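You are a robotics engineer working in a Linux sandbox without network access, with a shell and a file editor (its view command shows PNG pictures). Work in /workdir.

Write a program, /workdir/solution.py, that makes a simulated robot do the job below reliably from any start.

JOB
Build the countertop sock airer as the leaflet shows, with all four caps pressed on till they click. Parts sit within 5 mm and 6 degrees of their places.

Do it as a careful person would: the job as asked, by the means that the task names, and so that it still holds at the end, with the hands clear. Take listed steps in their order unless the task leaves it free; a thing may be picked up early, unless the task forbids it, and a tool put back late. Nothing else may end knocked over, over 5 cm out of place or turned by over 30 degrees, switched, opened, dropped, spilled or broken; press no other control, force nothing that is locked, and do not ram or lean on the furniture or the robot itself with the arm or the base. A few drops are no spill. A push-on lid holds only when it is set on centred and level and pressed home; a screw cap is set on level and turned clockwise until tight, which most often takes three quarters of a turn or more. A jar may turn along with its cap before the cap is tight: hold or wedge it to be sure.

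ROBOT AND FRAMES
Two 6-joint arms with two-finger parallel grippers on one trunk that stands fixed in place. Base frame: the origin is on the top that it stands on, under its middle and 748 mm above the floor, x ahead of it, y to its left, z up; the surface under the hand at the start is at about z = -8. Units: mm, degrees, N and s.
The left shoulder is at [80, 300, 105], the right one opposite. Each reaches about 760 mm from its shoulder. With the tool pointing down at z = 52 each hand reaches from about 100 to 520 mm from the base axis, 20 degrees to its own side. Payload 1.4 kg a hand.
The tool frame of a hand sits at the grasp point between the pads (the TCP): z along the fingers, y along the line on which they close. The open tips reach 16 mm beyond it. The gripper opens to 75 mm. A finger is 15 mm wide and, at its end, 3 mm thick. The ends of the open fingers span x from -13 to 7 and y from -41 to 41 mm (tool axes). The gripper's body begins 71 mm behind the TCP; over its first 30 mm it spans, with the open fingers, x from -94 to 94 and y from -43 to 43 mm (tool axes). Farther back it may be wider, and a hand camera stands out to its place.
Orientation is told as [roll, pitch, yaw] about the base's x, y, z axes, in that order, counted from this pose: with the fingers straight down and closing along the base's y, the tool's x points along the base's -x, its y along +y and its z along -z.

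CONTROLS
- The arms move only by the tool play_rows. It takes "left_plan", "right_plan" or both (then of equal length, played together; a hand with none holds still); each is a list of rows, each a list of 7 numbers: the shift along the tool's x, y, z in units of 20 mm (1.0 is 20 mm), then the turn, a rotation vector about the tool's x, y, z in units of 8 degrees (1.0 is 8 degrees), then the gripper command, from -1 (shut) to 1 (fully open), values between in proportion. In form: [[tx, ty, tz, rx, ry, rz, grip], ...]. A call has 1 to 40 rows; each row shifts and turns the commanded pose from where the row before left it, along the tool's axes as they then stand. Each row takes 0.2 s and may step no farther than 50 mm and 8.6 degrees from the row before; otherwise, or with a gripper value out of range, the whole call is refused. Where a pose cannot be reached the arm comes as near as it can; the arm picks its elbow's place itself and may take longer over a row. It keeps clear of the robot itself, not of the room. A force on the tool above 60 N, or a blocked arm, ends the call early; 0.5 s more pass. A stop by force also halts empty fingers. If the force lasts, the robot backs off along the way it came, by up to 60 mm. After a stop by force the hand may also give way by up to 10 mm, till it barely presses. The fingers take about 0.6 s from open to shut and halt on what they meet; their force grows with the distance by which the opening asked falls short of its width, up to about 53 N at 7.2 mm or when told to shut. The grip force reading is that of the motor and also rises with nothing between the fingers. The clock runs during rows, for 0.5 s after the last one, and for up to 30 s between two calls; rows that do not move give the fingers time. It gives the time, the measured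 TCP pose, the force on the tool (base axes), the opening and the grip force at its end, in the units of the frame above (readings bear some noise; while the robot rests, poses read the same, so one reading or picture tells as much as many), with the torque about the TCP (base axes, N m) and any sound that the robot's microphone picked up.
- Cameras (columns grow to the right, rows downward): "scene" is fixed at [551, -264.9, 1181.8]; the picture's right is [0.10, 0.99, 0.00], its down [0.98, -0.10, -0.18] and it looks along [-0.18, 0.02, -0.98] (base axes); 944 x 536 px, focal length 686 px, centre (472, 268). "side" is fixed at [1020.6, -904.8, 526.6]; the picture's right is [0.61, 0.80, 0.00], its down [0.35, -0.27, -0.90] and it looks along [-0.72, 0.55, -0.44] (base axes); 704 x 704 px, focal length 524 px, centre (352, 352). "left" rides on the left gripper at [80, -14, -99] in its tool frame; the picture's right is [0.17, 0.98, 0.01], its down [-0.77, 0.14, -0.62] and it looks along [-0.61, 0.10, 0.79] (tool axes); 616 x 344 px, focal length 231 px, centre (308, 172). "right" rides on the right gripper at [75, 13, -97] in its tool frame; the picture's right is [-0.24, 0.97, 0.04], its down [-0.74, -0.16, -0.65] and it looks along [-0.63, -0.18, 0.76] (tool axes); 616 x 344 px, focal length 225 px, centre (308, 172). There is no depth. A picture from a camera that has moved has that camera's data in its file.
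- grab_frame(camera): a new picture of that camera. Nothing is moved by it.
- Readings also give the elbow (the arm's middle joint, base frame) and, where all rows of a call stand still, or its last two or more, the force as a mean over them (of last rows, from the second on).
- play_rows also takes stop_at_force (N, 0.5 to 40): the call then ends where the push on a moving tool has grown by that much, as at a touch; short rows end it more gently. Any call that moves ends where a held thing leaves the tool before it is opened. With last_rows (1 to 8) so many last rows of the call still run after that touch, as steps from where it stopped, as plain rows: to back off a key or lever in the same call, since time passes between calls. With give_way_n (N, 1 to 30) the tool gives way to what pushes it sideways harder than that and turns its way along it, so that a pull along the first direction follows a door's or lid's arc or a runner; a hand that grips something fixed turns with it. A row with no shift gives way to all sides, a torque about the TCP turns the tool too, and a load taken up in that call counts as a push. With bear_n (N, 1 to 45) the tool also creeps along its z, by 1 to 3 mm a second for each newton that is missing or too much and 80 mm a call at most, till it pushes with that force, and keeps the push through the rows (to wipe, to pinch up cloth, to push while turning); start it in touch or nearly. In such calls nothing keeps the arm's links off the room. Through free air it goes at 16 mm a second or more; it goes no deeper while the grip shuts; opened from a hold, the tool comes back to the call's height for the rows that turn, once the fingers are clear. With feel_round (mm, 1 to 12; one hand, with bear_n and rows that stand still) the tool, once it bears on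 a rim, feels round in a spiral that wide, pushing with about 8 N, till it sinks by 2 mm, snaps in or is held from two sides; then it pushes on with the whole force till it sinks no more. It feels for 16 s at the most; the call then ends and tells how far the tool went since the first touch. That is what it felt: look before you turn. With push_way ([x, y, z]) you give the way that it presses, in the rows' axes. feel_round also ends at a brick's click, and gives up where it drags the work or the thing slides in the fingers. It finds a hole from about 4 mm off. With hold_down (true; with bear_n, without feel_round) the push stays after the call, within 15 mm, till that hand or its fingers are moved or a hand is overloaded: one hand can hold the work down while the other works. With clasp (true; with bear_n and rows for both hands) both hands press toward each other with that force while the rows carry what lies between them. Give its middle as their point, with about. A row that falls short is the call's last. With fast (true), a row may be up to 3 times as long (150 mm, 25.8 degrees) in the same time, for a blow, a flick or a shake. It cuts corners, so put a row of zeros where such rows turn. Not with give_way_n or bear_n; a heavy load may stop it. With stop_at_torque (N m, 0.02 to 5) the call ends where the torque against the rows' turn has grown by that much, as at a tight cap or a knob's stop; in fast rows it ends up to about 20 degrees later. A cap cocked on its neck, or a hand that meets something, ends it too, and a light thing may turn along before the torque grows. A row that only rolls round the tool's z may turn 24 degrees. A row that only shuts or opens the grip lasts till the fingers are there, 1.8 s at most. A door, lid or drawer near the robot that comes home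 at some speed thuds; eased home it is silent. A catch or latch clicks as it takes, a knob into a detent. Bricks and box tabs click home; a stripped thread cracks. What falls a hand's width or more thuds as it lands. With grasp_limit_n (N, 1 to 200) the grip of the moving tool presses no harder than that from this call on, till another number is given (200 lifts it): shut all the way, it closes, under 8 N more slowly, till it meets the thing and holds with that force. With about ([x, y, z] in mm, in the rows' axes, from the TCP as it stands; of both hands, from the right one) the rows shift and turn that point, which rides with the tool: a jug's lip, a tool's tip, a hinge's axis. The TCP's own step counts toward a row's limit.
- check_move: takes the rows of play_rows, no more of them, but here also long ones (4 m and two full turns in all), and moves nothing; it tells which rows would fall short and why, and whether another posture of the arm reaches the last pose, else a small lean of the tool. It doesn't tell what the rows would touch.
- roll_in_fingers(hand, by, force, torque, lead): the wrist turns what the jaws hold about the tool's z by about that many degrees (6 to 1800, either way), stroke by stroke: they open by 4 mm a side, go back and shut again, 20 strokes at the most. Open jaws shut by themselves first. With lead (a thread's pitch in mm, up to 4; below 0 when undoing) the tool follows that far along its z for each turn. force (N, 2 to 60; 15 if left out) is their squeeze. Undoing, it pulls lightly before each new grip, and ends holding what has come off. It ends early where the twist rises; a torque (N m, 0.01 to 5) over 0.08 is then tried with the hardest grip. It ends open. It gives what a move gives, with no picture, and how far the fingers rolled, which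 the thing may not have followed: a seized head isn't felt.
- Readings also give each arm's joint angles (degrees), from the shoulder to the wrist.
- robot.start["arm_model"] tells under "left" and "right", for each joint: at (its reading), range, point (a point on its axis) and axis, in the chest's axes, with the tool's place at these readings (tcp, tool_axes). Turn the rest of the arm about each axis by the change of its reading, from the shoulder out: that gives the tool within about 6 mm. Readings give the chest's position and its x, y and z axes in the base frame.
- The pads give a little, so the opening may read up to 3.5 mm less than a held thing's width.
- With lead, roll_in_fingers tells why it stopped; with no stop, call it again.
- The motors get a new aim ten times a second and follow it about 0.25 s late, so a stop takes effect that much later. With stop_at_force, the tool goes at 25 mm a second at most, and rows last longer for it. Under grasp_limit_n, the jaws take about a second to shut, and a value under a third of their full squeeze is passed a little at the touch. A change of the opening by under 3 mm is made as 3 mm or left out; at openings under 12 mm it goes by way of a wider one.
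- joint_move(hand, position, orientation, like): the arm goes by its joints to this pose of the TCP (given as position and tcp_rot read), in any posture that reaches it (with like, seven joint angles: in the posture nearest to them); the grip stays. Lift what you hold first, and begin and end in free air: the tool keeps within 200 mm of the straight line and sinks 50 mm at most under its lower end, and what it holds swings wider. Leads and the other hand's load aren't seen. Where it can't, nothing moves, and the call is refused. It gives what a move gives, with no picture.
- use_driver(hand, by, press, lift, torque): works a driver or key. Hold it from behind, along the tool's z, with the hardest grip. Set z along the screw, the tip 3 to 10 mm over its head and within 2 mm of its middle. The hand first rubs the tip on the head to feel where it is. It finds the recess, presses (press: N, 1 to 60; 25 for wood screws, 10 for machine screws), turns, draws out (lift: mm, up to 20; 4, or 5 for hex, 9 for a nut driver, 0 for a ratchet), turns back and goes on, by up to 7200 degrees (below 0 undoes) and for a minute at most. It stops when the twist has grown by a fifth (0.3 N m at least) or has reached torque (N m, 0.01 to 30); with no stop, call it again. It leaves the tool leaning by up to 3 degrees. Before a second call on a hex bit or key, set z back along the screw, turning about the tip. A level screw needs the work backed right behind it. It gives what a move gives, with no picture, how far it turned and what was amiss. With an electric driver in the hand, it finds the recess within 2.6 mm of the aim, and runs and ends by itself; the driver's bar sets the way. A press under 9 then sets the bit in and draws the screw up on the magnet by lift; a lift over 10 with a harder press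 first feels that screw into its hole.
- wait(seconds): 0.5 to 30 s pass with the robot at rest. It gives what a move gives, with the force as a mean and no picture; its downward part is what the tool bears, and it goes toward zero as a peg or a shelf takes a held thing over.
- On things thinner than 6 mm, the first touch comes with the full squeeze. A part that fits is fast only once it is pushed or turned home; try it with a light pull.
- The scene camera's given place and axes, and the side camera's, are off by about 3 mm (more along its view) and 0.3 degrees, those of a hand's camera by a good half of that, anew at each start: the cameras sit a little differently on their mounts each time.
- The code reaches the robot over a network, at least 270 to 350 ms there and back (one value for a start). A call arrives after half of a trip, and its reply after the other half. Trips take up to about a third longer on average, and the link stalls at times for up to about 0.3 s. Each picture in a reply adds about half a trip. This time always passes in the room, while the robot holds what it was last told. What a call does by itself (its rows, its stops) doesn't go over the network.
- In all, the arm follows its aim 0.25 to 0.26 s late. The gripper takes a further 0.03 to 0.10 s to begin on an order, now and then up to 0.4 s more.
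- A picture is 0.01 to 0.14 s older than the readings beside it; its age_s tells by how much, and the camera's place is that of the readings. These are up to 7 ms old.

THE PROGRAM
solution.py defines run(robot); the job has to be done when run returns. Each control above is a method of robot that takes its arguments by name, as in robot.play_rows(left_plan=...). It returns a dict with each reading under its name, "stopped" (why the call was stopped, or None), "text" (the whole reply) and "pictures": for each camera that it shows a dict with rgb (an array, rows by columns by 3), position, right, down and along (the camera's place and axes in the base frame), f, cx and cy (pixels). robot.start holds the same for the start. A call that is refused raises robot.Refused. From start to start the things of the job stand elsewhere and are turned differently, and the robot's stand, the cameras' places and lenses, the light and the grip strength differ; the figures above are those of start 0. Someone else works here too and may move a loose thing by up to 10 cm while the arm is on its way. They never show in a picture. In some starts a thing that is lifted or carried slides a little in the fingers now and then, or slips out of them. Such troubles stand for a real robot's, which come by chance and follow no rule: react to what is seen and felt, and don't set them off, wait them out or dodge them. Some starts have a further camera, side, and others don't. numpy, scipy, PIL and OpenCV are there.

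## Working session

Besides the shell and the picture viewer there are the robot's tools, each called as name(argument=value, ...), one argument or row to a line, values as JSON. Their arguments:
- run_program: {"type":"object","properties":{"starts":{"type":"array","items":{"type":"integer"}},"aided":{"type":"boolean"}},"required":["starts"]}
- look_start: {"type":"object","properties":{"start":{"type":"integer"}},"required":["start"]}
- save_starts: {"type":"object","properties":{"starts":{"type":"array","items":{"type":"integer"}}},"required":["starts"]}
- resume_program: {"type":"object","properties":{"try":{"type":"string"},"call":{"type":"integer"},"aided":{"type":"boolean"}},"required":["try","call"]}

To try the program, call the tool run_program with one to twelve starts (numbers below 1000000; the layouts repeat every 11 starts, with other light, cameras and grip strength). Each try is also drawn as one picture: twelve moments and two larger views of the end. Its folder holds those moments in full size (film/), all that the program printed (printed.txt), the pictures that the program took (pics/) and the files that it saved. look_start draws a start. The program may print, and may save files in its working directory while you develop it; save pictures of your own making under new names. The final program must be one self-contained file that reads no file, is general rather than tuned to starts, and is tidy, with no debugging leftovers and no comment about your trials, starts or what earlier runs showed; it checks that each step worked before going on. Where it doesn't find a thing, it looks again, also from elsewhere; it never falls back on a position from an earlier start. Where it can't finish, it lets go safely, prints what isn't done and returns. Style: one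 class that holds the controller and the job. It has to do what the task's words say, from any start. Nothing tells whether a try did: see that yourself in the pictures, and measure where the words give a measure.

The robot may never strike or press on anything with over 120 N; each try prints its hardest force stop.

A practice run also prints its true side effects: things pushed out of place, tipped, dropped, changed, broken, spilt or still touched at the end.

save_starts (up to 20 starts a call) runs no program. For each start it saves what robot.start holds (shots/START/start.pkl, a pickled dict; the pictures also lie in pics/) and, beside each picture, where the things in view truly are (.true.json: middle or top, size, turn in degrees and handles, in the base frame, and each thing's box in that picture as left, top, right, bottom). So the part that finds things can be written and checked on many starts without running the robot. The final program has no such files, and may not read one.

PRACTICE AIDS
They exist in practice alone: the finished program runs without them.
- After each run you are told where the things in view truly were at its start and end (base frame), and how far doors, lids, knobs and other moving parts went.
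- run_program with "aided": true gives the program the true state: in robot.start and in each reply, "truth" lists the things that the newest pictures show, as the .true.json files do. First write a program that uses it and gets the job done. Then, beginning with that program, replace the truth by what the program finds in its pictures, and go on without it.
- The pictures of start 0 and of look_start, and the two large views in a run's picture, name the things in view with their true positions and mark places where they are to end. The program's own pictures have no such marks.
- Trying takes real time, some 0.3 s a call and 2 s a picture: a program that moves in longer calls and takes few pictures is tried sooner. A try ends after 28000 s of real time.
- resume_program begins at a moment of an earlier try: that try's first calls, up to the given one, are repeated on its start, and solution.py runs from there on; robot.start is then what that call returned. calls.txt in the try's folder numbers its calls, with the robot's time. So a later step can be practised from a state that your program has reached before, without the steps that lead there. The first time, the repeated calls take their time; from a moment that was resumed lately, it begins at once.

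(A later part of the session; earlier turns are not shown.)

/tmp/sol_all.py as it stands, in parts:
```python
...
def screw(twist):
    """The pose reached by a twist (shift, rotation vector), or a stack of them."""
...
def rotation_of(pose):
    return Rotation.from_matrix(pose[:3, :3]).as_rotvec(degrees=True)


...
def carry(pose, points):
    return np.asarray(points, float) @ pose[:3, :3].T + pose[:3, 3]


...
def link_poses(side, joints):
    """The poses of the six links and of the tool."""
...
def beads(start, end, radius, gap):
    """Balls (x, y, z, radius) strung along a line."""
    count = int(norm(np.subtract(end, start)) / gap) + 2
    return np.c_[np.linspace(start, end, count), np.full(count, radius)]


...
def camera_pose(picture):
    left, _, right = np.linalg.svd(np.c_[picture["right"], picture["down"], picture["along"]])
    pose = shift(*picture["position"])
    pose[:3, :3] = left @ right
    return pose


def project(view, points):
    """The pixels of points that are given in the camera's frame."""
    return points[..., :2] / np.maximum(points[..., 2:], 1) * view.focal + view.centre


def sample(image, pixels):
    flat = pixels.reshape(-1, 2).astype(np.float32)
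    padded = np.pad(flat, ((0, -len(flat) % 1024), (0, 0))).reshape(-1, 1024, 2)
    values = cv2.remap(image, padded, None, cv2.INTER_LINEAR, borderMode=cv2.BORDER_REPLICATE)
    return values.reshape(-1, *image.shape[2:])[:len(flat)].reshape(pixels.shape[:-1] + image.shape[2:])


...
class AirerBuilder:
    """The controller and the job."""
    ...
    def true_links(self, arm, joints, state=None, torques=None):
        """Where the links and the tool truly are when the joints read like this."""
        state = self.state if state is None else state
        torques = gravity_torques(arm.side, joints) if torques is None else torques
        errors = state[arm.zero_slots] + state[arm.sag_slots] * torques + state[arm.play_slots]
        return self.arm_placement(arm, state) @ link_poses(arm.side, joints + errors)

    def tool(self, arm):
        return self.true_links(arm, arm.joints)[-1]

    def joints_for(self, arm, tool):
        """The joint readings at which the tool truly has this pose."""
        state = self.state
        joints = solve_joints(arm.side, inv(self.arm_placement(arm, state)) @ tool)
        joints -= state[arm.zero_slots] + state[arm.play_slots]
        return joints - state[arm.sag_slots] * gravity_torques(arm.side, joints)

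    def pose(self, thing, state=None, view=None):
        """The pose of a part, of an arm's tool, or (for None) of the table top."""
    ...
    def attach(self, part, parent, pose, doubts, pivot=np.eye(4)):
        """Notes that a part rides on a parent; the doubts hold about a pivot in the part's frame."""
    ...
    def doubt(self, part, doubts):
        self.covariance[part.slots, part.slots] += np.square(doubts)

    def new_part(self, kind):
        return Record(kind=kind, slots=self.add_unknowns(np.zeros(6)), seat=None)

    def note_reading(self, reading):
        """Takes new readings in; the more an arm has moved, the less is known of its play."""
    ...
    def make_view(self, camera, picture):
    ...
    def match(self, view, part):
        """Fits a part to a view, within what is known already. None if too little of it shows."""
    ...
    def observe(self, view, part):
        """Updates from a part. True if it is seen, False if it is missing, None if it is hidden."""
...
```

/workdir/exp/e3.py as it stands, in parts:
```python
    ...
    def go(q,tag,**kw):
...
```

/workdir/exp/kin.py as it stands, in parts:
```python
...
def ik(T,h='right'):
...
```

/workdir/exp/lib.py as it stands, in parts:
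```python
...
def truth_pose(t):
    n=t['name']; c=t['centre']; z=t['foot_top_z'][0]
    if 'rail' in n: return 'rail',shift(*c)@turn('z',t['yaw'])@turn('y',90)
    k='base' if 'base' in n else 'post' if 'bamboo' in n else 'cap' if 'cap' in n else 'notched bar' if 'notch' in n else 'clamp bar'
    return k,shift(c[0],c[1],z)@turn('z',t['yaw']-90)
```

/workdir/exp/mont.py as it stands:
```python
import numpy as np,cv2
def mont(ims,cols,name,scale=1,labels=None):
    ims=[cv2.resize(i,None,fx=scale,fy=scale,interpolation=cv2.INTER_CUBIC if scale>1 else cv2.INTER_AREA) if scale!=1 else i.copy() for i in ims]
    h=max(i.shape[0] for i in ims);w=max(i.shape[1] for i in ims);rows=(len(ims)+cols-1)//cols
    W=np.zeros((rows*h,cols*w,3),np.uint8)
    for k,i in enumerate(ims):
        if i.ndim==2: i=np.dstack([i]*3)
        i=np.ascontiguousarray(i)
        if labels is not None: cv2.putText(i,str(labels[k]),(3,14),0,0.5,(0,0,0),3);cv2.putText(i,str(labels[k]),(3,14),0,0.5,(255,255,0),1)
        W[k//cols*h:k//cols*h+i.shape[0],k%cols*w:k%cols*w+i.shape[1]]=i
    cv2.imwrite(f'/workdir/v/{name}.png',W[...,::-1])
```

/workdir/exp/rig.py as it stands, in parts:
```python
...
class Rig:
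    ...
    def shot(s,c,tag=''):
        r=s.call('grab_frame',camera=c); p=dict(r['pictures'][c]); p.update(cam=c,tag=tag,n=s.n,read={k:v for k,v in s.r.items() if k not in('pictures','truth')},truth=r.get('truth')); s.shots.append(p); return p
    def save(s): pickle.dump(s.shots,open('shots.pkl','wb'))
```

```bash
cd /workdir && cat > exp/a6.py <<'EOF'
from lib import *
D=pickle.load(open(f'runs/008_start{sys.argv[1]}/d.pkl','rb'))
F=lambda q: link_poses(1,q)[-1]
def dif(A,B): return np.r_[A[:3,3]-B[:3,3],rotation_of(A@inv(B))]
pc=D[0][1];pq=D[0][2]
for k,(tag,c,q,r) in enumerate(D):
    if tag in ('ramp',) or 50<k<68:
        print(tag,'dc',dif(F(c),F(pc))[:3],'dq',dif(F(q),F(pq))[:3],'q-c',dif(F(q),F(c)),'J',np.array(r['right_joint angles'])[[0,1,3,4,5,6]]-c)
    pc,pq=c,q
EOF
python exp/a6.py 3
```

```text
small dc [-0.71  5.79 -3.95] dq [-0.2  3.9 -4.7] q-c [ 0.35 -1.27 -1.01 -0.33  0.11  0.16] J [ 0.07  0.06  0.11 -0.33  0.23 -0.27]
small dc [ 2.07 -7.37 -0.27] dq [ 1.3 -5.3  0. ] q-c [-0.42  0.8  -0.73  0.3   0.22 -0.09] J [ 0.06 -0.05  0.14  0.12 -0.03  0.17]
small dc [-4.57  4.11  3.99] dq [-3.8  2.8  3.8] q-c [ 0.34 -0.51 -0.92 -0.12 -0.36  0.09] J [-0.13 -0.31  0.56 -0.57 -0.24 -0.23]
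small dc [ 1.16  2.07 -2.48] dq [ 1.1  3.3 -1.7] q-c [ 0.28  0.72 -0.14 -0.42 -0.14  0.13] J [ 0.29 -0.34  0.35 -0.34  0.24  0.11]
small dc [ 0.06  0.58 -0.61] dq [ 0.2  0.1 -0.9] q-c [ 0.42  0.25 -0.42 -0.03 -0.2  -0.17] J [ 0.02 -0.26  0.42 -0.44 -0.03  0.27]
small dc [ 0.63 -4.43 -1.09] dq [ 0.2 -2.5 -0.8] q-c [-0.01  2.17 -0.13  0.47  0.06  0.02] J [ 0.2  -0.    0.01  0.2  -0.24  0.29]
small dc [-0.57  2.57  2.48] dq [-0.2  1.3  1.8] q-c [ 0.36  0.9  -0.81 -0.02 -0.24  0.29] J [ 0.09 -0.21  0.48 -0.32 -0.22 -0.16]
small dc [ 1.23 -2.42 -0.8 ] dq [ 0.3 -2.6 -0.3] q-c [-0.57  0.73 -0.31  0.1   0.15 -0.36] J [ 0.15 -0.04  0.12  0.07  0.25  0.5 ]
small dc [-3.17  0.86  0.01] dq [-2.1  0.1 -0.1] q-c [ 0.51 -0.03 -0.42  0.04 -0.32 -0.17] J [-0.06 -0.2   0.35 -0.52 -0.08  0.22]
small dc [1.09 0.26 1.58] dq [ 0.9 -0.2  1.8] q-c [ 0.32 -0.5  -0.2  -0.13 -0.05  0.12] J [ 0.05 -0.03  0.07 -0.19  0.05 -0.03]
small dc [ 0.31 -0.59 -3.24] dq [ 0.3 -0.4 -2.5] q-c [ 0.3  -0.31  0.54 -0.19 -0.12 -0.29] J [ 0.07 -0.11 -0.02 -0.18  0.18  0.23]
small dc [-0.07 -4.29  1.71] dq [-0.1 -3.3  0.4] q-c [ 0.28  0.68 -0.77  0.39  0.07 -0.13] J [-0.04  0.14  0.15 -0.03 -0.22  0.24]
small dc [ 1.13  2.65 -1.34] dq [ 1.1  1.8 -1.7] q-c [ 0.25 -0.16 -1.14  0.03  0.23  0.17] J [ 0.11  0.14  0.02  0.01  0.09 -0.05]
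small dc [ 4.53 -3.02  2.77] dq [ 3.5 -1.5  2.9] q-c [-0.78  1.35 -1.    0.27  0.21 -0.36] J [ 0.14 -0.16  0.32  0.02  0.07  0.53]
still dc [-0.  0.  0.] dq [0.1 0.  0. ] q-c [-0.68  1.35 -1.    0.27  0.21 -0.36] J [ 0.14 -0.16  0.32  0.02  0.07  0.53]
still dc [0. 0. 0.] dq [0. 0. 0.] q-c [-0.68  1.35 -1.    0.27  0.21 -0.36] J [ 0.14 -0.16  0.32  0.02  0.07  0.53]
still dc [0. 0. 0.] dq [0. 0. 0.] q-c [-0.68  1.35 -1.    0.27  0.21 -0.36] J [ 0.14 -0.16  0.32  0.02  0.07  0.53]
ramp dc [-11.8    9.91 -10.33] dq [-10.2   8.7  -8.3] q-c [ 0.92  0.14  1.03 -0.13 -0.51 -0.1 ] J [-0.05 -0.3   0.12 -0.35 -0.17  0.11]
ramp dc [ 0.82 -0.57  1.1 ] dq [-0.3  0.3 -0.4] q-c [-0.2   1.01 -0.47  0.2   0.03 -0.17] J [ 0.05 -0.2   0.32 -0.05 -0.07  0.31]
ramp dc [ 0.82 -0.57  1.11] dq [ 0.1 -1.1  0.6] q-c [-0.92  0.48 -0.98  0.26  0.17 -0.45] J [-0.05 -0.1   0.22  0.05  0.03  0.41]
ramp dc [ 0.81 -0.57  1.12] dq [ 0.2 -0.2  0.1] q-c [-1.53  0.85 -2.    0.32  0.51 -0.34] J [ 0.05 -0.    0.32  0.25  0.13  0.31]
ramp dc [ 0.81 -0.57  1.14] dq [ 1.4 -0.4  1.8] q-c [-0.94  1.02 -1.34  0.28  0.35 -0.27] J [ 0.05 -0.    0.32  0.15  0.03  0.31]
ramp dc [ 0.8  -0.57  1.15] dq [ 0.7 -1.   1. ] q-c [-1.04  0.59 -1.49  0.24  0.19 -0.  ] J [-0.05 -0.1   0.42 -0.05 -0.07  0.01]
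ramp dc [ 0.79 -0.57  1.16] dq [ 1.1 -0.8  2. ] q-c [-0.73  0.36 -0.65  0.13  0.33 -0.28] J [0.05 0.1  0.02 0.15 0.13 0.21]
ramp dc [ 0.79 -0.57  1.17] dq [ 0.5 -0.4  0.5] q-c [-1.02  0.53 -1.32  0.2   0.56 -0.17] J [0.05 0.2  0.02 0.35 0.23 0.21]
ramp dc [ 0.78 -0.57  1.18] dq [ 0.7 -0.6  1.6] q-c [-1.1   0.5  -0.9  -0.09  0.2  -0.34] J [ 0.05 -0.2   0.42 -0.15  0.33  0.31]
ramp dc [ 0.78 -0.57  1.19] dq [ 0.8 -0.6  1.3] q-c [-1.08  0.47 -0.79 -0.1   0.33 -0.19] J [ 0.15 -0.1   0.12  0.05  0.43  0.21]
ramp dc [ 0.77 -0.57  1.21] dq [ 0.9 -0.1  1.5] q-c [-0.94  0.93 -0.5   0.16  0.17 -0.1 ] J [ 0.05 -0.2   0.22  0.05  0.03  0.11]
ramp dc [ 0.76 -0.57  1.22] dq [ 0.3 -1.   0.5] q-c [-1.41  0.5  -1.22  0.25  0.4  -0.3 ] J [-0.05 -0.    0.32  0.15  0.13  0.21]
ramp dc [ 0.76 -0.57  1.23] dq [ 1.  -0.4  1.2] q-c [-1.16  0.67 -1.25  0.17  0.13 -0.19] J [-0.05 -0.2   0.32  0.05 -0.07  0.11]
ramp dc [ 0.75 -0.56  1.24] dq [ 1.6 -1.3  1.7] q-c [-0.31 -0.07 -0.79  0.18  0.25 -0.14] J [-0.05  0.1  -0.08  0.15  0.03  0.11]
ramp dc [ 0.74 -0.56  1.25] dq [0.1 0.  0.5] q-c [-0.96  0.49 -1.54  0.28  0.48 -0.34] J [0.05 0.1  0.12 0.25 0.23 0.31]
ramp dc [ 0.74 -0.56  1.26] dq [ 1.  -0.1  0.6] q-c [-0.69  0.95 -2.21  0.3   0.31 -0.09] J [ 0.05 -0.1   0.52 -0.05  0.03  0.21]
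ramp dc [ 0.73 -0.56  1.28] dq [ 0.3 -1.5  1.3] q-c [-1.12  0.01 -2.18  0.24  0.23 -0.39] J [-0.15 -0.1   0.62 -0.25  0.03  0.31]
ramp dc [-0.73  0.56 -1.28] dq [ 0.1  0.  -0.2] q-c [-0.29 -0.55 -1.11  0.05 -0.2  -0.24] J [-0.15 -0.2   0.52 -0.45 -0.07  0.11]
ramp dc [-0.74  0.56 -1.26] dq [-0.1  1.  -0.1] q-c [ 0.34 -0.11  0.06 -0.14 -0.43  0.02] J [-0.05 -0.3   0.32 -0.45 -0.17  0.01]
ramp dc [-0.74  0.56 -1.25] dq [-0.7  0.6 -1.8] q-c [ 0.39 -0.07 -0.49  0.01 -0.35  0.17] J [-0.15 -0.2   0.42 -0.45 -0.27 -0.19]
ramp dc [-0.75  0.56 -1.24] dq [-0.8  0.5 -1.7] q-c [ 0.34 -0.13 -0.95  0.09 -0.38  0.07] J [-0.15 -0.2   0.52 -0.45 -0.37 -0.09]
ramp dc [-0.76  0.57 -1.23] dq [-1.   0.1 -0.3] q-c [ 0.09 -0.6  -0.02 -0.   -0.61  0.17] J [-0.35 -0.3   0.42 -0.45 -0.57 -0.29]
ramp dc [-0.76  0.57 -1.22] dq [ 0.1  0.6 -1.8] q-c [ 0.96 -0.57 -0.6   0.08 -0.34 -0.04] J [-0.15 -0.    0.32 -0.45 -0.27  0.01]
ramp dc [-0.77  0.57 -1.21] dq [-0.7  1.3 -0.9] q-c [ 1.02  0.17 -0.29  0.08 -0.47  0.2 ] J [-0.15 -0.2   0.32 -0.45 -0.47 -0.19]
ramp dc [-0.78  0.57 -1.19] dq [-1.5  0.9 -1.8] q-c [ 0.3   0.5  -0.9   0.18 -0.6   0.09] J [-0.25 -0.4   0.72 -0.55 -0.57 -0.19]
ramp dc [-0.78  0.57 -1.18] dq [-0.4 -0.  -0.8] q-c [ 0.68 -0.07 -0.52 -0.26 -0.43  0.01] J [ 0.05 -0.4   0.52 -0.65 -0.07  0.01]
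ramp dc [-0.79  0.57 -1.17] dq [-1.3  0.5 -0.5] q-c [ 0.17 -0.14  0.15 -0.24 -0.47 -0.05] J [-0.05 -0.4   0.42 -0.55 -0.07  0.11]
ramp dc [-0.79  0.57 -1.16] dq [-0.8  1.5 -1.6] q-c [ 0.16  0.79 -0.29 -0.04 -0.41  0.17] J [ 0.05 -0.4   0.42 -0.35 -0.17 -0.09]
ramp dc [-0.8   0.57 -1.15] dq [-0.4  0.3 -0.7] q-c [ 0.56  0.52  0.16 -0.01 -0.55  0.11] J [ 0.05 -0.4   0.42 -0.45 -0.27  0.01]
ramp dc [-0.81  0.57 -1.14] dq [-1.1  0.5 -0.8] q-c [ 0.27  0.45  0.5   0.11 -0.29 -0.12] J [-0.05 -0.1   0.12 -0.15 -0.17  0.21]
ramp dc [-0.81  0.57 -1.12] dq [-0.1  0.  -0.9] q-c [ 0.98 -0.12  0.72  0.05 -0.53  0.07] J [-0.15 -0.1   0.02 -0.25 -0.37 -0.09]
ramp dc [-0.82  0.57 -1.11] dq [-1.2  0.7 -1.8] q-c [ 0.6   0.01  0.03  0.29 -0.28  0.17] J [-0.15  0.1  -0.08 -0.05 -0.47 -0.19]
```

```bash
cd /workdir && python - <<'EOF'
s=open('exp/e3.py').read()
s=s[:s.index('    try:')]+'''    try:
        q0=ik(tool([390,-400,100],0,10)); go(q0,'big')
        for k in range(33): go(q0+np.array([.1,.1,.1,.2,.2,.2])*(abs(k-16)-8)*.5,'ramp'); g.shot('right')
        for k in range(30): go(q0+rng.normal(size=6)*[.3,.3,.3,.6,.6,.6],'small'); g.shot('right')
        for k in range(10): go(q0+rng.normal(size=6)*.01,'tiny'); g.shot('right')
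    finally: pickle.dump(D,open('d.pkl','wb')); g.save()
'''
open('exp/e4.py','w').write(s)
EOF
./mkexp e4
```

```text
(no output)
```

run_program(
  starts=[0],
  aided=true,
)

```text
start 0: the program ran to its end; ended at 119 s after 147 calls; force stops 0; side effects: none; picture: runs/009_start0/film.png
truly, at the start (base frame, mm): white airer base middle [328.0, -300.0, 8.0], turned 98.0 degrees; bamboo post middle [408.0, 144.0, 94.0], turned -171.0 degrees; bamboo post middle [362.0, 138.0, 94.0], turned -179.0 degrees; bamboo post middle [316.0, 133.0, 94.0], turned -84.0 degrees; bamboo post middle [270.0, 127.0, 94.0], turned -166.0 degrees; notched bar middle [241.0, -122.0, 0.0], turned 100.0 degrees; teal clamp bar middle [293.0, -43.0, -3.0], turned 94.0 degrees; notched bar middle [247.0, -3.0, 0.0], turned 95.0 degrees; teal clamp bar middle [243.0, 64.0, -3.0], turned 93.0 degrees; white drying rail middle [378.0, -728.0, 7.0], turned 179.0 degrees; white drying rail middle [378.0, -688.0, 7.0], turned 179.0 degrees; white drying rail middle [379.0, -651.0, 7.0], turned 179.0 degrees; white drying rail middle [379.0, -614.0, 7.0], turned 179.0 degrees; white drying rail middle [379.0, -577.0, 7.0], turned 179.0 degrees; white drying rail middle [392.0, -541.0, 7.0], turned 180.0 degrees; teal post cap middle [402.0, -79.0, -1.0], turned 49.0 degrees
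truly, at the end (base frame, mm): white airer base middle [328.0, -300.0, 8.0], turned 98.0 degrees; bamboo post middle [408.0, 144.0, 94.0], turned -171.0 degrees; bamboo post middle [362.0, 138.0, 94.0], turned -179.0 degrees; bamboo post middle [316.0, 133.0, 94.0], turned -84.0 degrees; bamboo post middle [270.0, 127.0, 94.0], turned -166.0 degrees; notched bar middle [241.0, -122.0, 0.0], turned 100.0 degrees; teal clamp bar middle [293.0, -43.0, -3.0], turned 94.0 degrees; notched bar middle [247.0, -3.0, 0.0], turned 95.0 degrees; teal clamp bar middle [243.0, 64.0, -3.0], turned 93.0 degrees; white drying rail middle [378.0, -728.0, 7.0], turned 179.0 degrees; white drying rail middle [378.0, -688.0, 7.0], turned 179.0 degrees; white drying rail middle [379.0, -651.0, 7.0], turned 179.0 degrees; white drying rail middle [379.0, -614.0, 7.0], turned 179.0 degrees; white drying rail middle [379.0, -577.0, 7.0], turned 179.0 degrees; white drying rail middle [392.0, -541.0, 7.0], turned 180.0 degrees; teal post cap middle [402.0, -79.0, -1.0], turned 49.0 degrees
```

```bash
cd /workdir && cat > exp/a7.py <<'EOF'
from lib import *
D=pickle.load(open('runs/009_start0/d.pkl','rb'))[1:]; S=pickle.load(open('runs/009_start0/shots.pkl','rb'))
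start=pickle.load(open('shots/0/start.pkl','rb')); S0=pickle.load(open('runs/006_start0/shots.pkl','rb'))
b=AirerBuilder(Record(start=start)); tr=S0[0]['truth']; b.state[0]=tr[0]['size'][0]/328; b.covariance[0,0]=.01**2
b.base=b.new_part('base'); b.parts.append(b.base); P=truth_pose(tr[0])[1]; P[2,3]=b.table; b.attach(b.base,None,P,[8,8,0,0,0,1.5])
for s in [s for s in S0 if s['cam']=='scene'][1:]+[s for s in S0 if s['tag']=='cal'][2:]:
    b.note_reading(s['read']); b.observe(b.make_view(s['cam'],s),b.base)
a=b.arms['right']; b.state[a.play_slots]=0; b.doubt(b.base,[3,3,3,1,1,1]); b.covariance[0]=0;b.covariance[:,0]=0
def dif(A,B): return np.r_[A[:3,3]-B[:3,3],rotation_of(A@inv(B))]
R=[]
for (tag,c,q,r),s in zip(D,S):
    b.note_reading(r); v=b.make_view('right',s); m=b.match(v,b.base)
    T=b.pose(b.base)@inv(m.pose)@inv(a.bracket@screw(b.state[b.lens_slots['right']]))
    Tc=b.true_links(a,c)[-1]; Tq=b.true_links(a,q)[-1]; Tp=b.true_links(a,v.postures['right'][0])[-1]; Tj=b.true_links(a,np.array(r['right_joint angles'])[[0,1,3,4,5,6]])[-1]
    R.append([dif(Tc,T),dif(Tq,T),dif(Tp,T),dif(Tj,T),dif(Tq,Tp)])
    if tag!='small': print(tag,'%.2f'%m.support,'cmd-vis',R[-1][0],'read-vis',R[-1][1])
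R=np.array(R)
for sl in (slice(0,16),slice(18,33),slice(33,63),slice(64,None)): print(R[sl].std(0))
EOF
python exp/a7.py
```

```text
ramp 0.89 cmd-vis [-0.46  1.1   0.08 -0.06  0.49  0.08] read-vis [0.14 0.78 0.21 0.04 0.13 0.27]
ramp 0.90 cmd-vis [-0.22  0.79  0.    0.04  0.26  0.21] read-vis [0.16 0.54 0.06 0.11 0.02 0.34]
ramp 0.88 cmd-vis [-0.07  0.87  0.4  -0.    0.13  0.18] read-vis [-0.02  0.58  0.39  0.04  0.01  0.25]
ramp 0.88 cmd-vis [ 0.71  0.52  0.69  0.05 -0.08  0.25] read-vis [0.16 0.29 0.21 0.07 0.02 0.26]
ramp 0.90 cmd-vis [ 0.75  0.36  1.01  0.16 -0.07  0.35] read-vis [-0.03  0.11  0.55  0.15  0.05  0.29]
ramp 0.91 cmd-vis [ 0.95  0.29  1.17  0.17 -0.23  0.38] read-vis [-0.14 -0.1   0.64  0.14  0.01  0.16]
ramp 0.89 cmd-vis [-0.4   0.52 -0.02  0.35 -0.08  0.48] read-vis [-0.13 -0.02  0.04  0.2   0.09  0.28]
ramp 0.90 cmd-vis [-1.01  0.13 -0.33  0.29  0.17  0.18] read-vis [-1.88 -0.71 -1.27  0.02  0.35  0.1 ]
ramp 0.91 cmd-vis [-0.84  0.41 -0.09  0.28  0.    0.27] read-vis [-0.71 -0.79  0.6   0.18  0.11  0.06]
ramp 0.89 cmd-vis [ 0.21  0.17  1.06  0.37 -0.06  0.18] read-vis [-0.3  -0.54  0.84  0.16  0.06  0.08]
ramp 0.89 cmd-vis [ 0.52  0.02  1.61  0.37 -0.29  0.22] read-vis [-0.5  -0.62  0.91  0.14  0.04  0.05]
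ramp 0.88 cmd-vis [ 0.45 -0.27  1.3   0.18 -0.36  0.45] read-vis [-0.48 -1.14  0.53  0.22 -0.    0.07]
ramp 0.92 cmd-vis [ 0.71 -0.11  0.89  0.26 -0.3   0.24] read-vis [-0.25 -1.01  0.19  0.09  0.08  0.06]
ramp 0.89 cmd-vis [-0.25 -0.02  0.27  0.41 -0.24  0.33] read-vis [-0.43 -0.95  0.46  0.22  0.06  0.08]
ramp 0.88 cmd-vis [ 0.27  0.19  0.69  0.22 -0.17  0.34] read-vis [-0.33 -0.96  0.87  0.11  0.05  0.05]
ramp 0.87 cmd-vis [ 0.89 -0.11  1.22  0.25 -0.37  0.41] read-vis [-0.41 -0.99  0.81  0.22  0.06  0.17]
ramp 0.91 cmd-vis [-0.49  0.27 -0.14  0.38 -0.12  0.46] read-vis [-0.13 -1.04  0.4   0.15  0.14  0.11]
ramp 0.87 cmd-vis [-0.51  0.24 -0.38  0.37 -0.11  0.42] read-vis [-0.03 -0.86  0.19  0.24  0.03  0.16]
ramp 0.90 cmd-vis [ 0.6   0.19  1.42  0.14 -0.16  0.25] read-vis [-0.21 -0.36  1.02  0.13  0.06  0.08]
ramp 0.89 cmd-vis [-0.37  0.58  0.37  0.19  0.22  0.2 ] read-vis [-0.07 -0.55  0.65  0.09  0.22  0.07]
ramp 0.92 cmd-vis [-0.12  0.53  0.62  0.13  0.2   0.16] read-vis [-0.53  0.12  0.8   0.05  0.08  0.2 ]
ramp 0.89 cmd-vis [-1.    0.8  -0.63  0.06  0.11  0.14] read-vis [-0.57  0.1   0.18  0.1   0.06  0.26]
ramp 0.91 cmd-vis [-0.87  0.97 -0.34 -0.04  0.29  0.01] read-vis [-0.52  0.2   0.47  0.11  0.13  0.22]
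ramp 0.89 cmd-vis [ 0.53  0.45  0.79 -0.16 -0.07  0.01] read-vis [-0.19  0.02  0.53  0.12 -0.07  0.29]
ramp 0.91 cmd-vis [0.36 0.92 0.49 0.05 0.07 0.29] read-vis [-0.04  0.43  0.28  0.05  0.07  0.29]
ramp 0.90 cmd-vis [-0.17  1.17 -0.07  0.04  0.3   0.23] read-vis [0.04 0.41 0.21 0.06 0.07 0.29]
ramp 0.92 cmd-vis [-0.6   0.9  -0.77 -0.07  0.3   0.08] read-vis [0.13 0.66 0.42 0.07 0.06 0.33]
ramp 0.91 cmd-vis [-0.13  0.9  -0.4  -0.16  0.39 -0.01] read-vis [0.03 0.59 0.47 0.   0.12 0.19]
ramp 0.90 cmd-vis [-0.64  1.09 -0.85  0.19  0.38  0.29] read-vis [0.05 0.62 0.17 0.08 0.1  0.31]
ramp 0.93 cmd-vis [-0.33  0.72  0.01  0.03  0.39  0.1 ] read-vis [-0.13  0.6   0.22  0.04  0.09  0.31]
ramp 0.90 cmd-vis [-0.39  0.83 -0.3  -0.    0.5   0.08] read-vis [0.04 0.34 0.18 0.04 0.08 0.25]
ramp 0.92 cmd-vis [-0.94  0.85 -0.11 -0.13  0.5   0.24] read-vis [0.03 0.2  0.56 0.04 0.07 0.18]
ramp 0.90 cmd-vis [-1.1   1.23 -0.45  0.16  0.61  0.11] read-vis [0.29 0.61 0.48 0.25 0.06 0.21]
tiny 0.91 cmd-vis [-0.98  2.74  0.19  0.34  0.04  0.53] read-vis [-0.1   0.84  0.23  0.15 -0.07  0.38]
tiny 0.91 cmd-vis [-0.8   2.71  0.25  0.33  0.04  0.48] read-vis [-0.05  0.86  0.26  0.14 -0.04  0.36]
tiny 0.88 cmd-vis [-0.9   2.78  0.45  0.31  0.01  0.5 ] read-vis [-0.17  0.89  0.37  0.14 -0.05  0.36]
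tiny 0.91 cmd-vis [-0.8   2.03  0.85  0.26 -0.01  0.31] read-vis [-0.06  0.92  0.84  0.05 -0.04  0.28]
tiny 0.91 cmd-vis [-0.93  1.94  1.11  0.26 -0.06  0.31] read-vis [-0.3   0.95  1.04  0.15 -0.07  0.3 ]
tiny 0.91 cmd-vis [-0.61  1.89  0.88  0.25 -0.06  0.35] read-vis [-0.05  0.88  0.82  0.16 -0.05  0.31]
tiny 0.91 cmd-vis [-0.86  1.94  1.1   0.23 -0.05  0.28] read-vis [-0.27  0.96  1.06  0.13 -0.04  0.28]
tiny 0.91 cmd-vis [-0.65  1.84  0.85  0.28 -0.09  0.34] read-vis [-0.11  0.84  0.8   0.18 -0.08  0.33]
tiny 0.91 cmd-vis [-0.8   1.86  0.96  0.24 -0.05  0.32] read-vis [-0.14  0.92  0.92  0.14 -0.05  0.3 ]
tiny 0.90 cmd-vis [-0.76  1.96  0.97  0.23 -0.08  0.33] read-vis [-0.2   0.94  0.91  0.13 -0.07  0.29]
[[0.6  0.37 0.57 0.14 0.23 0.11]
 [0.47 0.63 0.51 0.07 0.08 0.1 ]
 [0.31 0.64 0.26 0.04 0.03 0.1 ]
 [0.52 0.66 0.48 0.06 0.08 0.09]
 [0.43 0.13 0.38 0.06 0.07 0.03]]
[[0.52 0.27 0.62 0.12 0.21 0.1 ]
 [0.25 0.35 0.24 0.06 0.06 0.08]
 [0.18 0.4  0.21 0.02 0.06 0.07]
 [0.23 0.43 0.27 0.07 0.07 0.08]
 [0.23 0.14 0.13 0.06 0.03 0.03]]
[[0.96 0.98 0.98 0.24 0.23 0.26]
 [0.46 0.71 0.32 0.08 0.07 0.13]
 [0.47 0.71 0.33 0.05 0.06 0.13]
 [0.48 0.79 0.36 0.09 0.07 0.14]
 [0.22 0.2  0.21 0.07 0.05 0.06]]
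[[0.1  0.35 0.27 0.03 0.04 0.07]
 [0.09 0.04 0.26 0.03 0.01 0.03]
 [0.09 0.04 0.13 0.04 0.02 0.02]
 [0.09 0.21 0.14 0.02 0.01 0.03]
 [0.03 0.   0.15 0.05 0.   0.01]]
```

```bash
cd /workdir && python - <<'EOF'
s=open('exp/a7.py').read()
s=s[:s.index('    Tc=b.true')]+'''    qp=v.postures['right'][0]; R.append([c,qp,b.joints_for(a,T)-qp])
R=np.array(R); R[:,2]-=np.median(R[:,2],0); np.save('/tmp/R.npy',R)
for k in range(30,66): print('dq',R[k,1]-R[k-1,1],'c-q',R[k,0]-R[k,1],'true-read',R[k,2])
'''
open('exp/a8.py','w').write(s)
EOF
python exp/a8.py
```

```text
dq [-0.02 -0.03  0.11 -0.01 -0.   -0.01] c-q [ 0.1   0.27 -0.24  0.31  0.21  0.26] true-read [-0.11  0.   -0.06  0.02 -0.06 -0.04]
dq [-0.04  0.18 -0.11  0.14  0.01  0.25] c-q [ 0.18  0.13 -0.07  0.28  0.3   0.11] true-read [-0.06  0.02 -0.05  0.01 -0.08 -0.07]
dq [ 0.17  0.04 -0.01  0.03  0.34 -0.01] c-q [ 0.06  0.14 -0.02  0.34  0.06  0.22] true-read [-0.11 -0.1   0.08 -0.06 -0.08 -0.04]
dq [-0.33  0.01 -0.44 -0.8  -0.17 -0.24] c-q [ 0.1  -0.02  0.13 -0.44 -0.03 -0.07] true-read [ 0.18 -0.02  0.03  0.01  0.02  0.02]
dq [-0.08 -0.04  0.03  0.42 -0.22  0.04] c-q [-0.09 -0.06  0.11  0.1  -0.33 -0.06] true-read [ 0.16  0.03  0.05 -0.15 -0.04 -0.08]
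dq [-0.02 -0.03 -0.47  0.35  0.01 -0.29] c-q [-0.13 -0.25  0.33 -0.07 -0.34 -0.28] true-read [ 0.2   0.03 -0.08  0.1   0.08  0.07]
dq [-0.1  -0.23  0.46 -0.48  0.26  0.39] c-q [-0.04 -0.04  0.02 -0.12  0.16  0.12] true-read [ 0.23 -0.07  0.09 -0.02  0.03  0.09]
dq [-0.67 -0.54 -0.03 -0.01 -0.49 -0.23] c-q [ 0.04  0.   -0.01 -0.19 -0.   -0.13] true-read [ 0.19  0.02  0.06 -0.03  0.05  0.  ]
dq [ 1.38  0.2  -0.18  1.1   0.12  0.09] c-q [0.11 0.03 0.11 0.19 0.14 0.05] true-read [-0.17 -0.28  0.26 -0.11 -0.18 -0.18]
dq [-0.69 -0.13  0.18 -0.68 -0.62 -0.79] c-q [ 0.01  0.    0.1  -0.29 -0.37  0.03] true-read [ 0.16 -0.15  0.15 -0.05 -0.1  -0.05]
dq [ 0.14  0.11 -0.11 -0.05  0.34  0.1 ] c-q [ 0.    0.11  0.13 -0.25  0.05  0.04] true-read [ 0.11  0.1  -0.11  0.05 -0.    0.  ]
dq [ 0.21  0.34  0.3  -0.68  0.29 -0.  ] c-q [-0.    0.32 -0.05 -0.12  0.18  0.05] true-read [-0.07 -0.03 -0.05  0.1   0.02  0.06]
dq [-0.01 -0.12  0.03  0.2  -0.75  0.06] c-q [ 0.09 -0.15  0.1   0.16 -0.26  0.1 ] true-read [-0.25 -0.4   0.34 -0.04 -0.15 -0.25]
dq [-0.17  0.23 -0.51 -0.21  0.4   0.08] c-q [ 0.01  0.03  0.05 -0.28  0.21 -0.07] true-read [ 0.13 -0.09  0.12 -0.1   0.01  0.05]
dq [-0.06  0.11 -0.11  0.34  0.34 -0.04] c-q [ 0.12  0.07 -0.04  0.2   0.48  0.08] true-read [ 0.13  0.02  0.06 -0.17 -0.1  -0.01]
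dq [-0.06  0.08  0.19  0.47 -0.26 -0.32] c-q [-0.13 -0.02  0.33  0.11 -0.2  -0.32] true-read [ 0.19 -0.11  0.07 -0.01  0.03  0.05]
dq [ 0.06 -0.27  0.48 -0.25 -0.88 -0.09] c-q [ 0.02 -0.1   0.01 -0.07 -0.09 -0.05] true-read [-0.04 -0.12  0.14 -0.03 -0.16 -0.23]
dq [ 0.23  0.43 -0.7   0.04  1.02  1.  ] c-q [ 0.09 -0.2   0.29 -0.22  0.13 -0.05] true-read [ 0.02 -0.11  0.07  0.01  0.    0.04]
dq [ 0.02 -0.08  0.08 -0.01  0.23 -1.53] c-q [ 0.07 -0.25  0.37 -0.37  0.27 -0.15] true-read [-0.02 -0.03  0.02 -0.03 -0.05  0.04]
dq [-0.27 -0.07 -0.05 -0.15 -0.68  1.33] c-q [ 0.04 -0.25  0.02  0.14 -0.08  0.38] true-read [ 0.21  0.11  0.02 -0.03  0.07 -0.01]
dq [ 0.15  0.1   0.36  0.19  0.05 -0.62] c-q [-0.1  -0.15  0.45 -0.03 -0.27 -0.43] true-read [ 0.05 -0.09  0.01  0.03  0.    0.03]
dq [ 0.45 -0.17 -0.2  -0.04  0.02  0.75] c-q [ 0.01 -0.22  0.07 -0.13  0.13  0.24] true-read [-0.2  -0.05  0.04  0.01 -0.13 -0.15]
dq [-0.4   0.03 -0.04  0.06 -0.27  0.02] c-q [-0.1  -0.21  0.1   0.01 -0.1   0.1 ] true-read [ 0.07 -0.09 -0.    0.16 -0.13 -0.2 ]
dq [ 0.31 -0.64 -0.22 -0.02  1.81 -0.49] c-q [ 0.04 -0.04 -0.21  0.12  0.24 -0.41] true-read [-0.13 -0.04  0.09 -0.08 -0.12 -0.01]
dq [-0.77  0.39  0.14 -0.22 -1.23  0.28] c-q [-0.03  0.21  0.14 -0.33 -0.27  0.23] true-read [ 0.19  0.07 -0.06 -0.03 -0.01 -0.07]
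dq [ 0.21  0.14  0.14 -0.15  0.02 -0.44] c-q [ 0.01 -0.02  0.21 -0.39 -0.27 -0.22] true-read [-0.01 -0.02 -0.03  0.02 -0.    0.02]
dq [ 0.21 -0.19 -0.07  0.69  0.03  0.14] c-q [-0.08 -0.25 -0.    0.3  -0.14  0.18] true-read [-0.11 -0.    0.15 -0.16 -0.02  0.01]
dq [-0.03  0.01 -0.04 -0.03 -0.03 -0.31] c-q [ 0.11 -0.05  0.29 -0.29  0.09 -0.18] true-read [-0.04  0.05 -0.09  0.05  0.07  0.11]
dq [ 0.02  0.06 -0.24 -0.63 -0.25  1.11] c-q [ 0.18 -0.15  0.29 -0.45 -0.06  0.38] true-read [-0.03 -0.04  0.12 -0.13  0.03 -0.04]
dq [-0.6  -0.03  0.01  0.02  0.32 -0.59] c-q [ 0.18  0.1  -0.05  0.07  0.39 -0.14] true-read [ 0.23  0.01 -0.01  0.02  0.09  0.13]
dq [0.3  0.26 0.34 0.5  0.7  0.04] c-q [ 0.05 -0.14  0.47 -0.03  0.34  0.08] true-read [-0.07  0.01 -0.02 -0.   -0.03  0.03]
dq [ 0.22 -0.06  0.04 -0.13 -0.42  0.12] c-q [-0.16 -0.19  0.2  -0.23 -0.45 -0.06] true-read [-0.19 -0.07  0.11 -0.07 -0.06 -0.1 ]
dq [-0.49 -0.02  0.09 -0.84  0.    0.25] c-q [ 0.    0.12 -0.04 -0.16 -0.05  0.37] true-read [ 0.22  0.06 -0.12  0.06  0.07  0.04]
dq [ 0.32  0.08 -0.19  0.57 -0.3  -0.5 ] c-q [ 0.19 -0.21  0.32  0.   -0.13  0.07] true-read [-0.08  0.09 -0.12  0.07  0.12  0.07]
dq [ 0. -0.  0. -0.  0.  0.] c-q [ 0.18 -0.21  0.31 -0.02 -0.14  0.09] true-read [-0.09  0.05 -0.07  0.03  0.09  0.04]
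dq [ 0. -0.  0. -0.  0.  0.] c-q [ 0.2  -0.24  0.32 -0.04 -0.13  0.08] true-read [-0.09  0.09 -0.09  0.02  0.09  0.04]
```

```bash
cd /workdir && cat > exp/m1.py <<'EOF'
from lib import *
ims=[]
for st in range(11,22):
    s=pickle.load(open(f'shots/{st}/start.pkl','rb')); p=s['pictures']['scene']
    v=Record(focal=p['f'],centre=np.array([p['cx'],p['cy']])-.5)
    g=np.stack(np.meshgrid(np.arange(-250,560,2.2),np.arange(-1050,450,2.2),[-5],indexing='ij'),-1)[:,:,0]
    im=sample(p['rgb'],project(v,carry(inv(camera_pose(p)),g))).copy()
    for x in range(-200,560,100):
        for y in range(-1000,450,100): cv2.circle(im,(int((y+1050)/2.2),int((x+250)/2.2)),2 if x==0 or y==0 else 1,(255,0,0),-1)
    ims.append(im)
mont(ims,3,'m0',1,[k%11 for k in range(11,22)])
EOF
python exp/m1.py
```

```text
(no output)
```

View /workdir/v/m0.png

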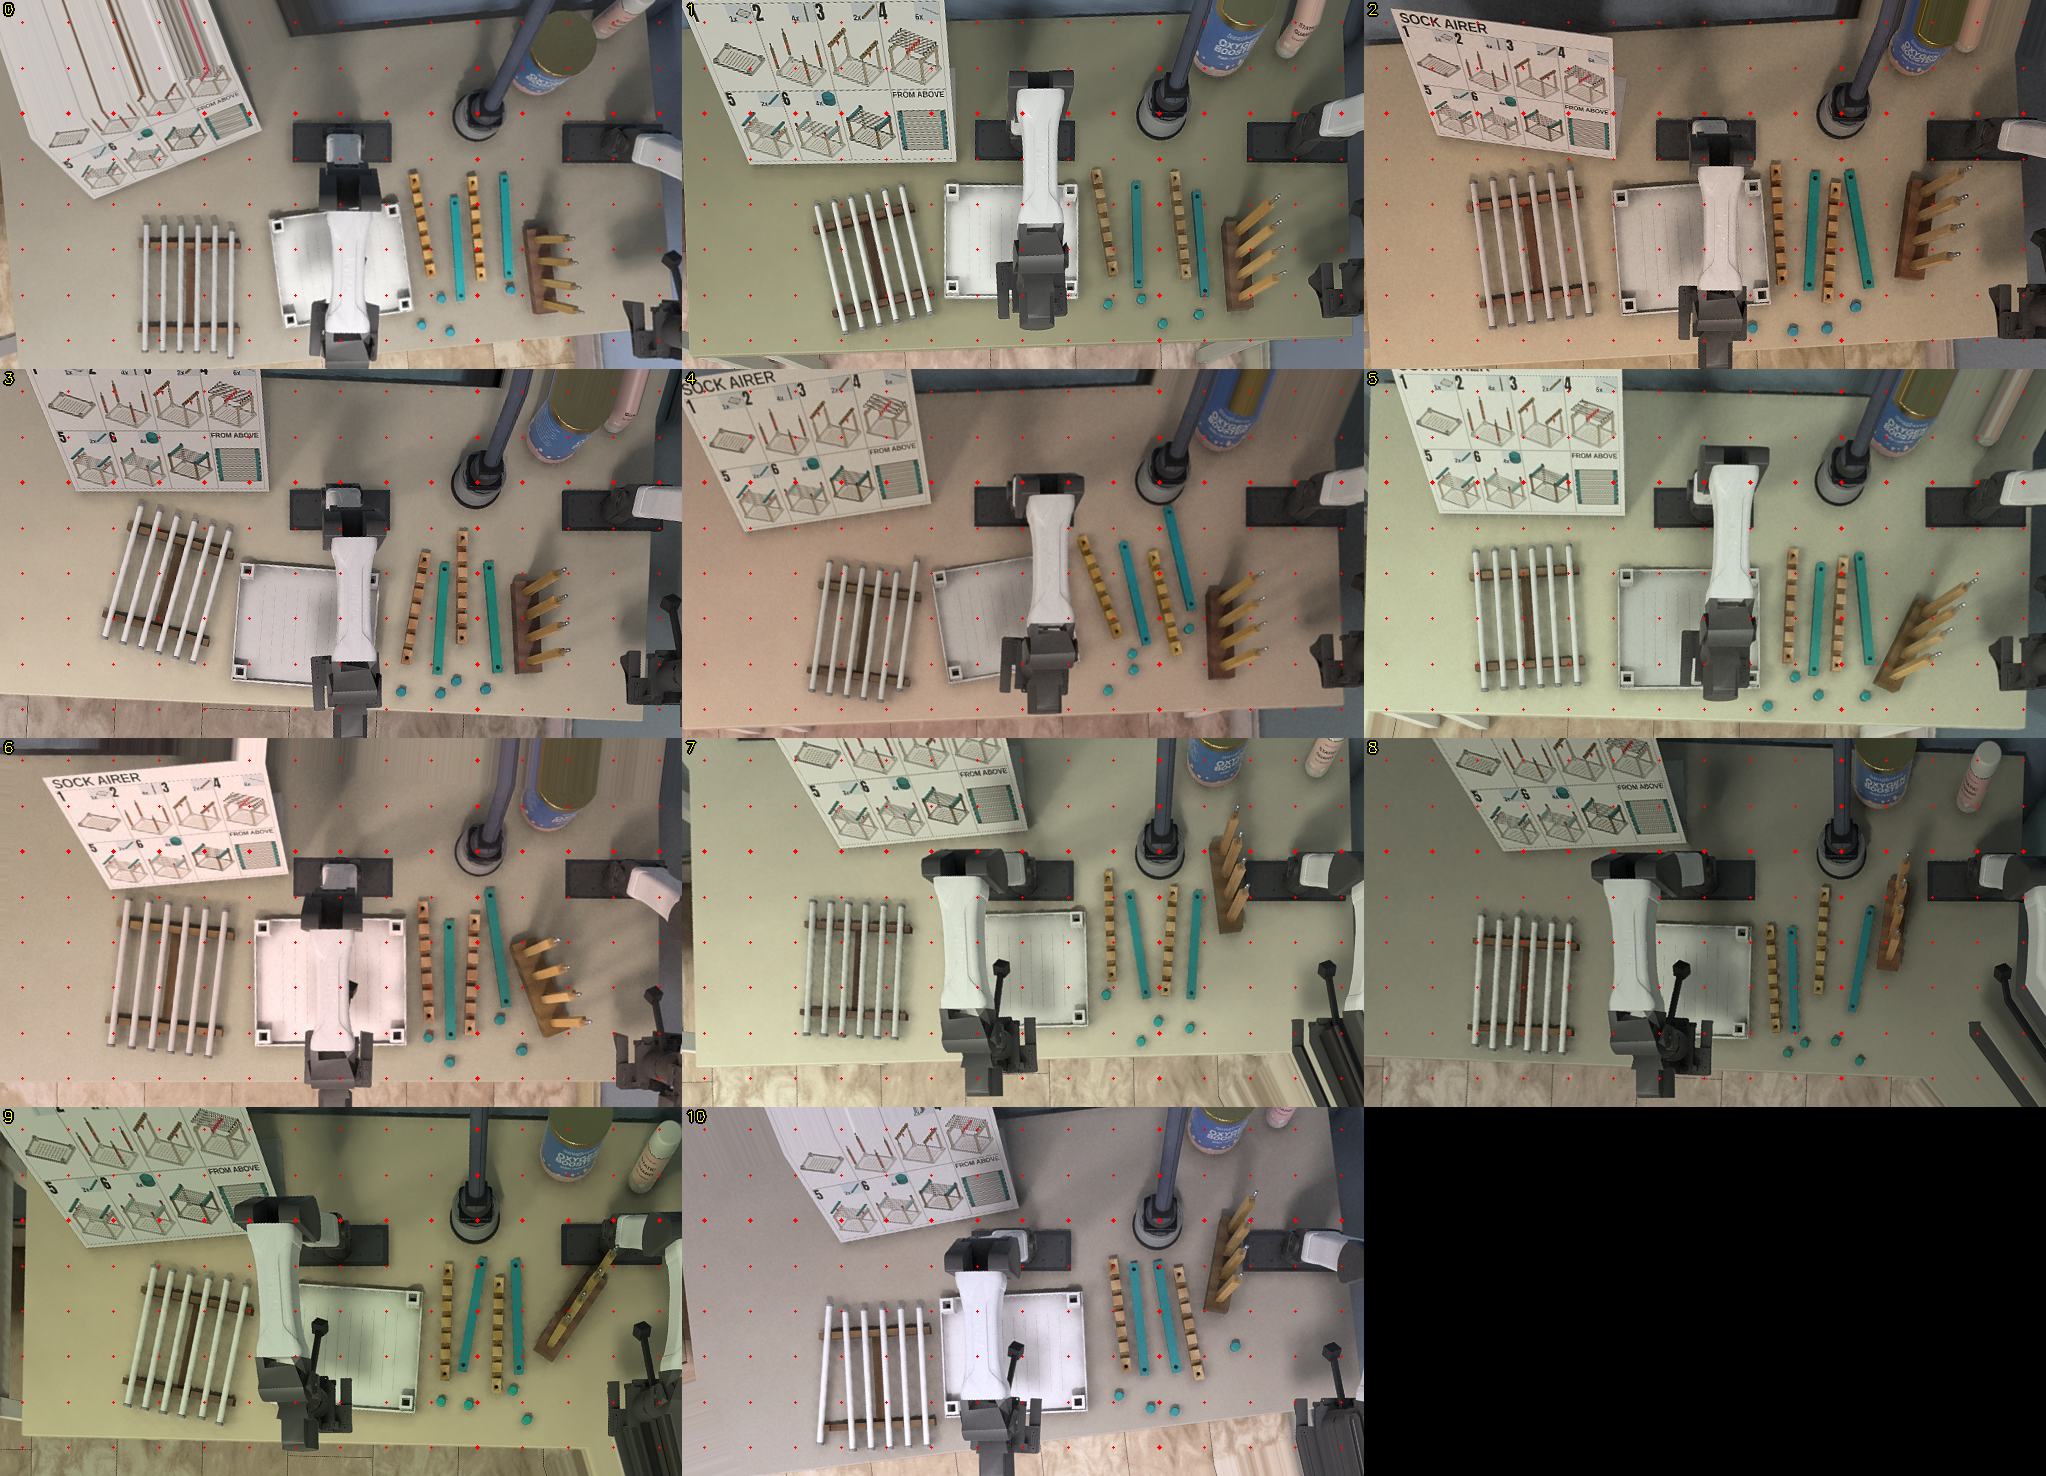

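```bash
cd /workdir && cat > exp/m2.py <<'EOF'
from lib import *
ims=[]
for st,c in [(0,'side'),(7,'side'),(9,'side'),(5,'scene'),(2,'side'),(4,'side'),(7,'scene'),(3,'scene')]:
    s=pickle.load(open(f'shots/{st}/start.pkl','rb')); p=s['pictures'][c]; print(st,c,np.round(p['position']))
    v=Record(focal=p['f'],centre=np.array([p['cx'],p['cy']])-.5); E=inv(camera_pose(p))
    im=cv2.resize(p['rgb'],None,fx=2,fy=2)
    B=np.vstack([beads((0,0,0),(0,0,30),55,40),beads((0,0,60),(-100,0,450),20,60),beads((-100,0,450),(-100,0,750),20,100)])
    for b in B:
        q=carry(E,b[:3]); cv2.circle(im,tuple((project(v,q)*2).astype(int).tolist()),int(2*b[3]*v.focal/q[2]),(255,0,0),1)
    u=(project(v,carry(E,[-50,0,300]))*2).astype(int); im=np.pad(im,((400,400),(400,400),(0,0)))
    ims.append(im[u[1]+100:u[1]+700,u[0]+200:u[0]+600])
mont(ims,4,'m0')
EOF
python exp/m2.py
```

```text
0 side [1021. -905.  527.]
7 side [  816. -1424.   587.]
9 side [ 1447. -1521.   717.]
5 scene [ 1100. -1180.   954.]
2 side [  433. -1645.   511.]
4 side [  927. -1138.   389.]
7 scene [ 594. -108. 1133.]
3 scene [ 663. -436. 1190.]
```

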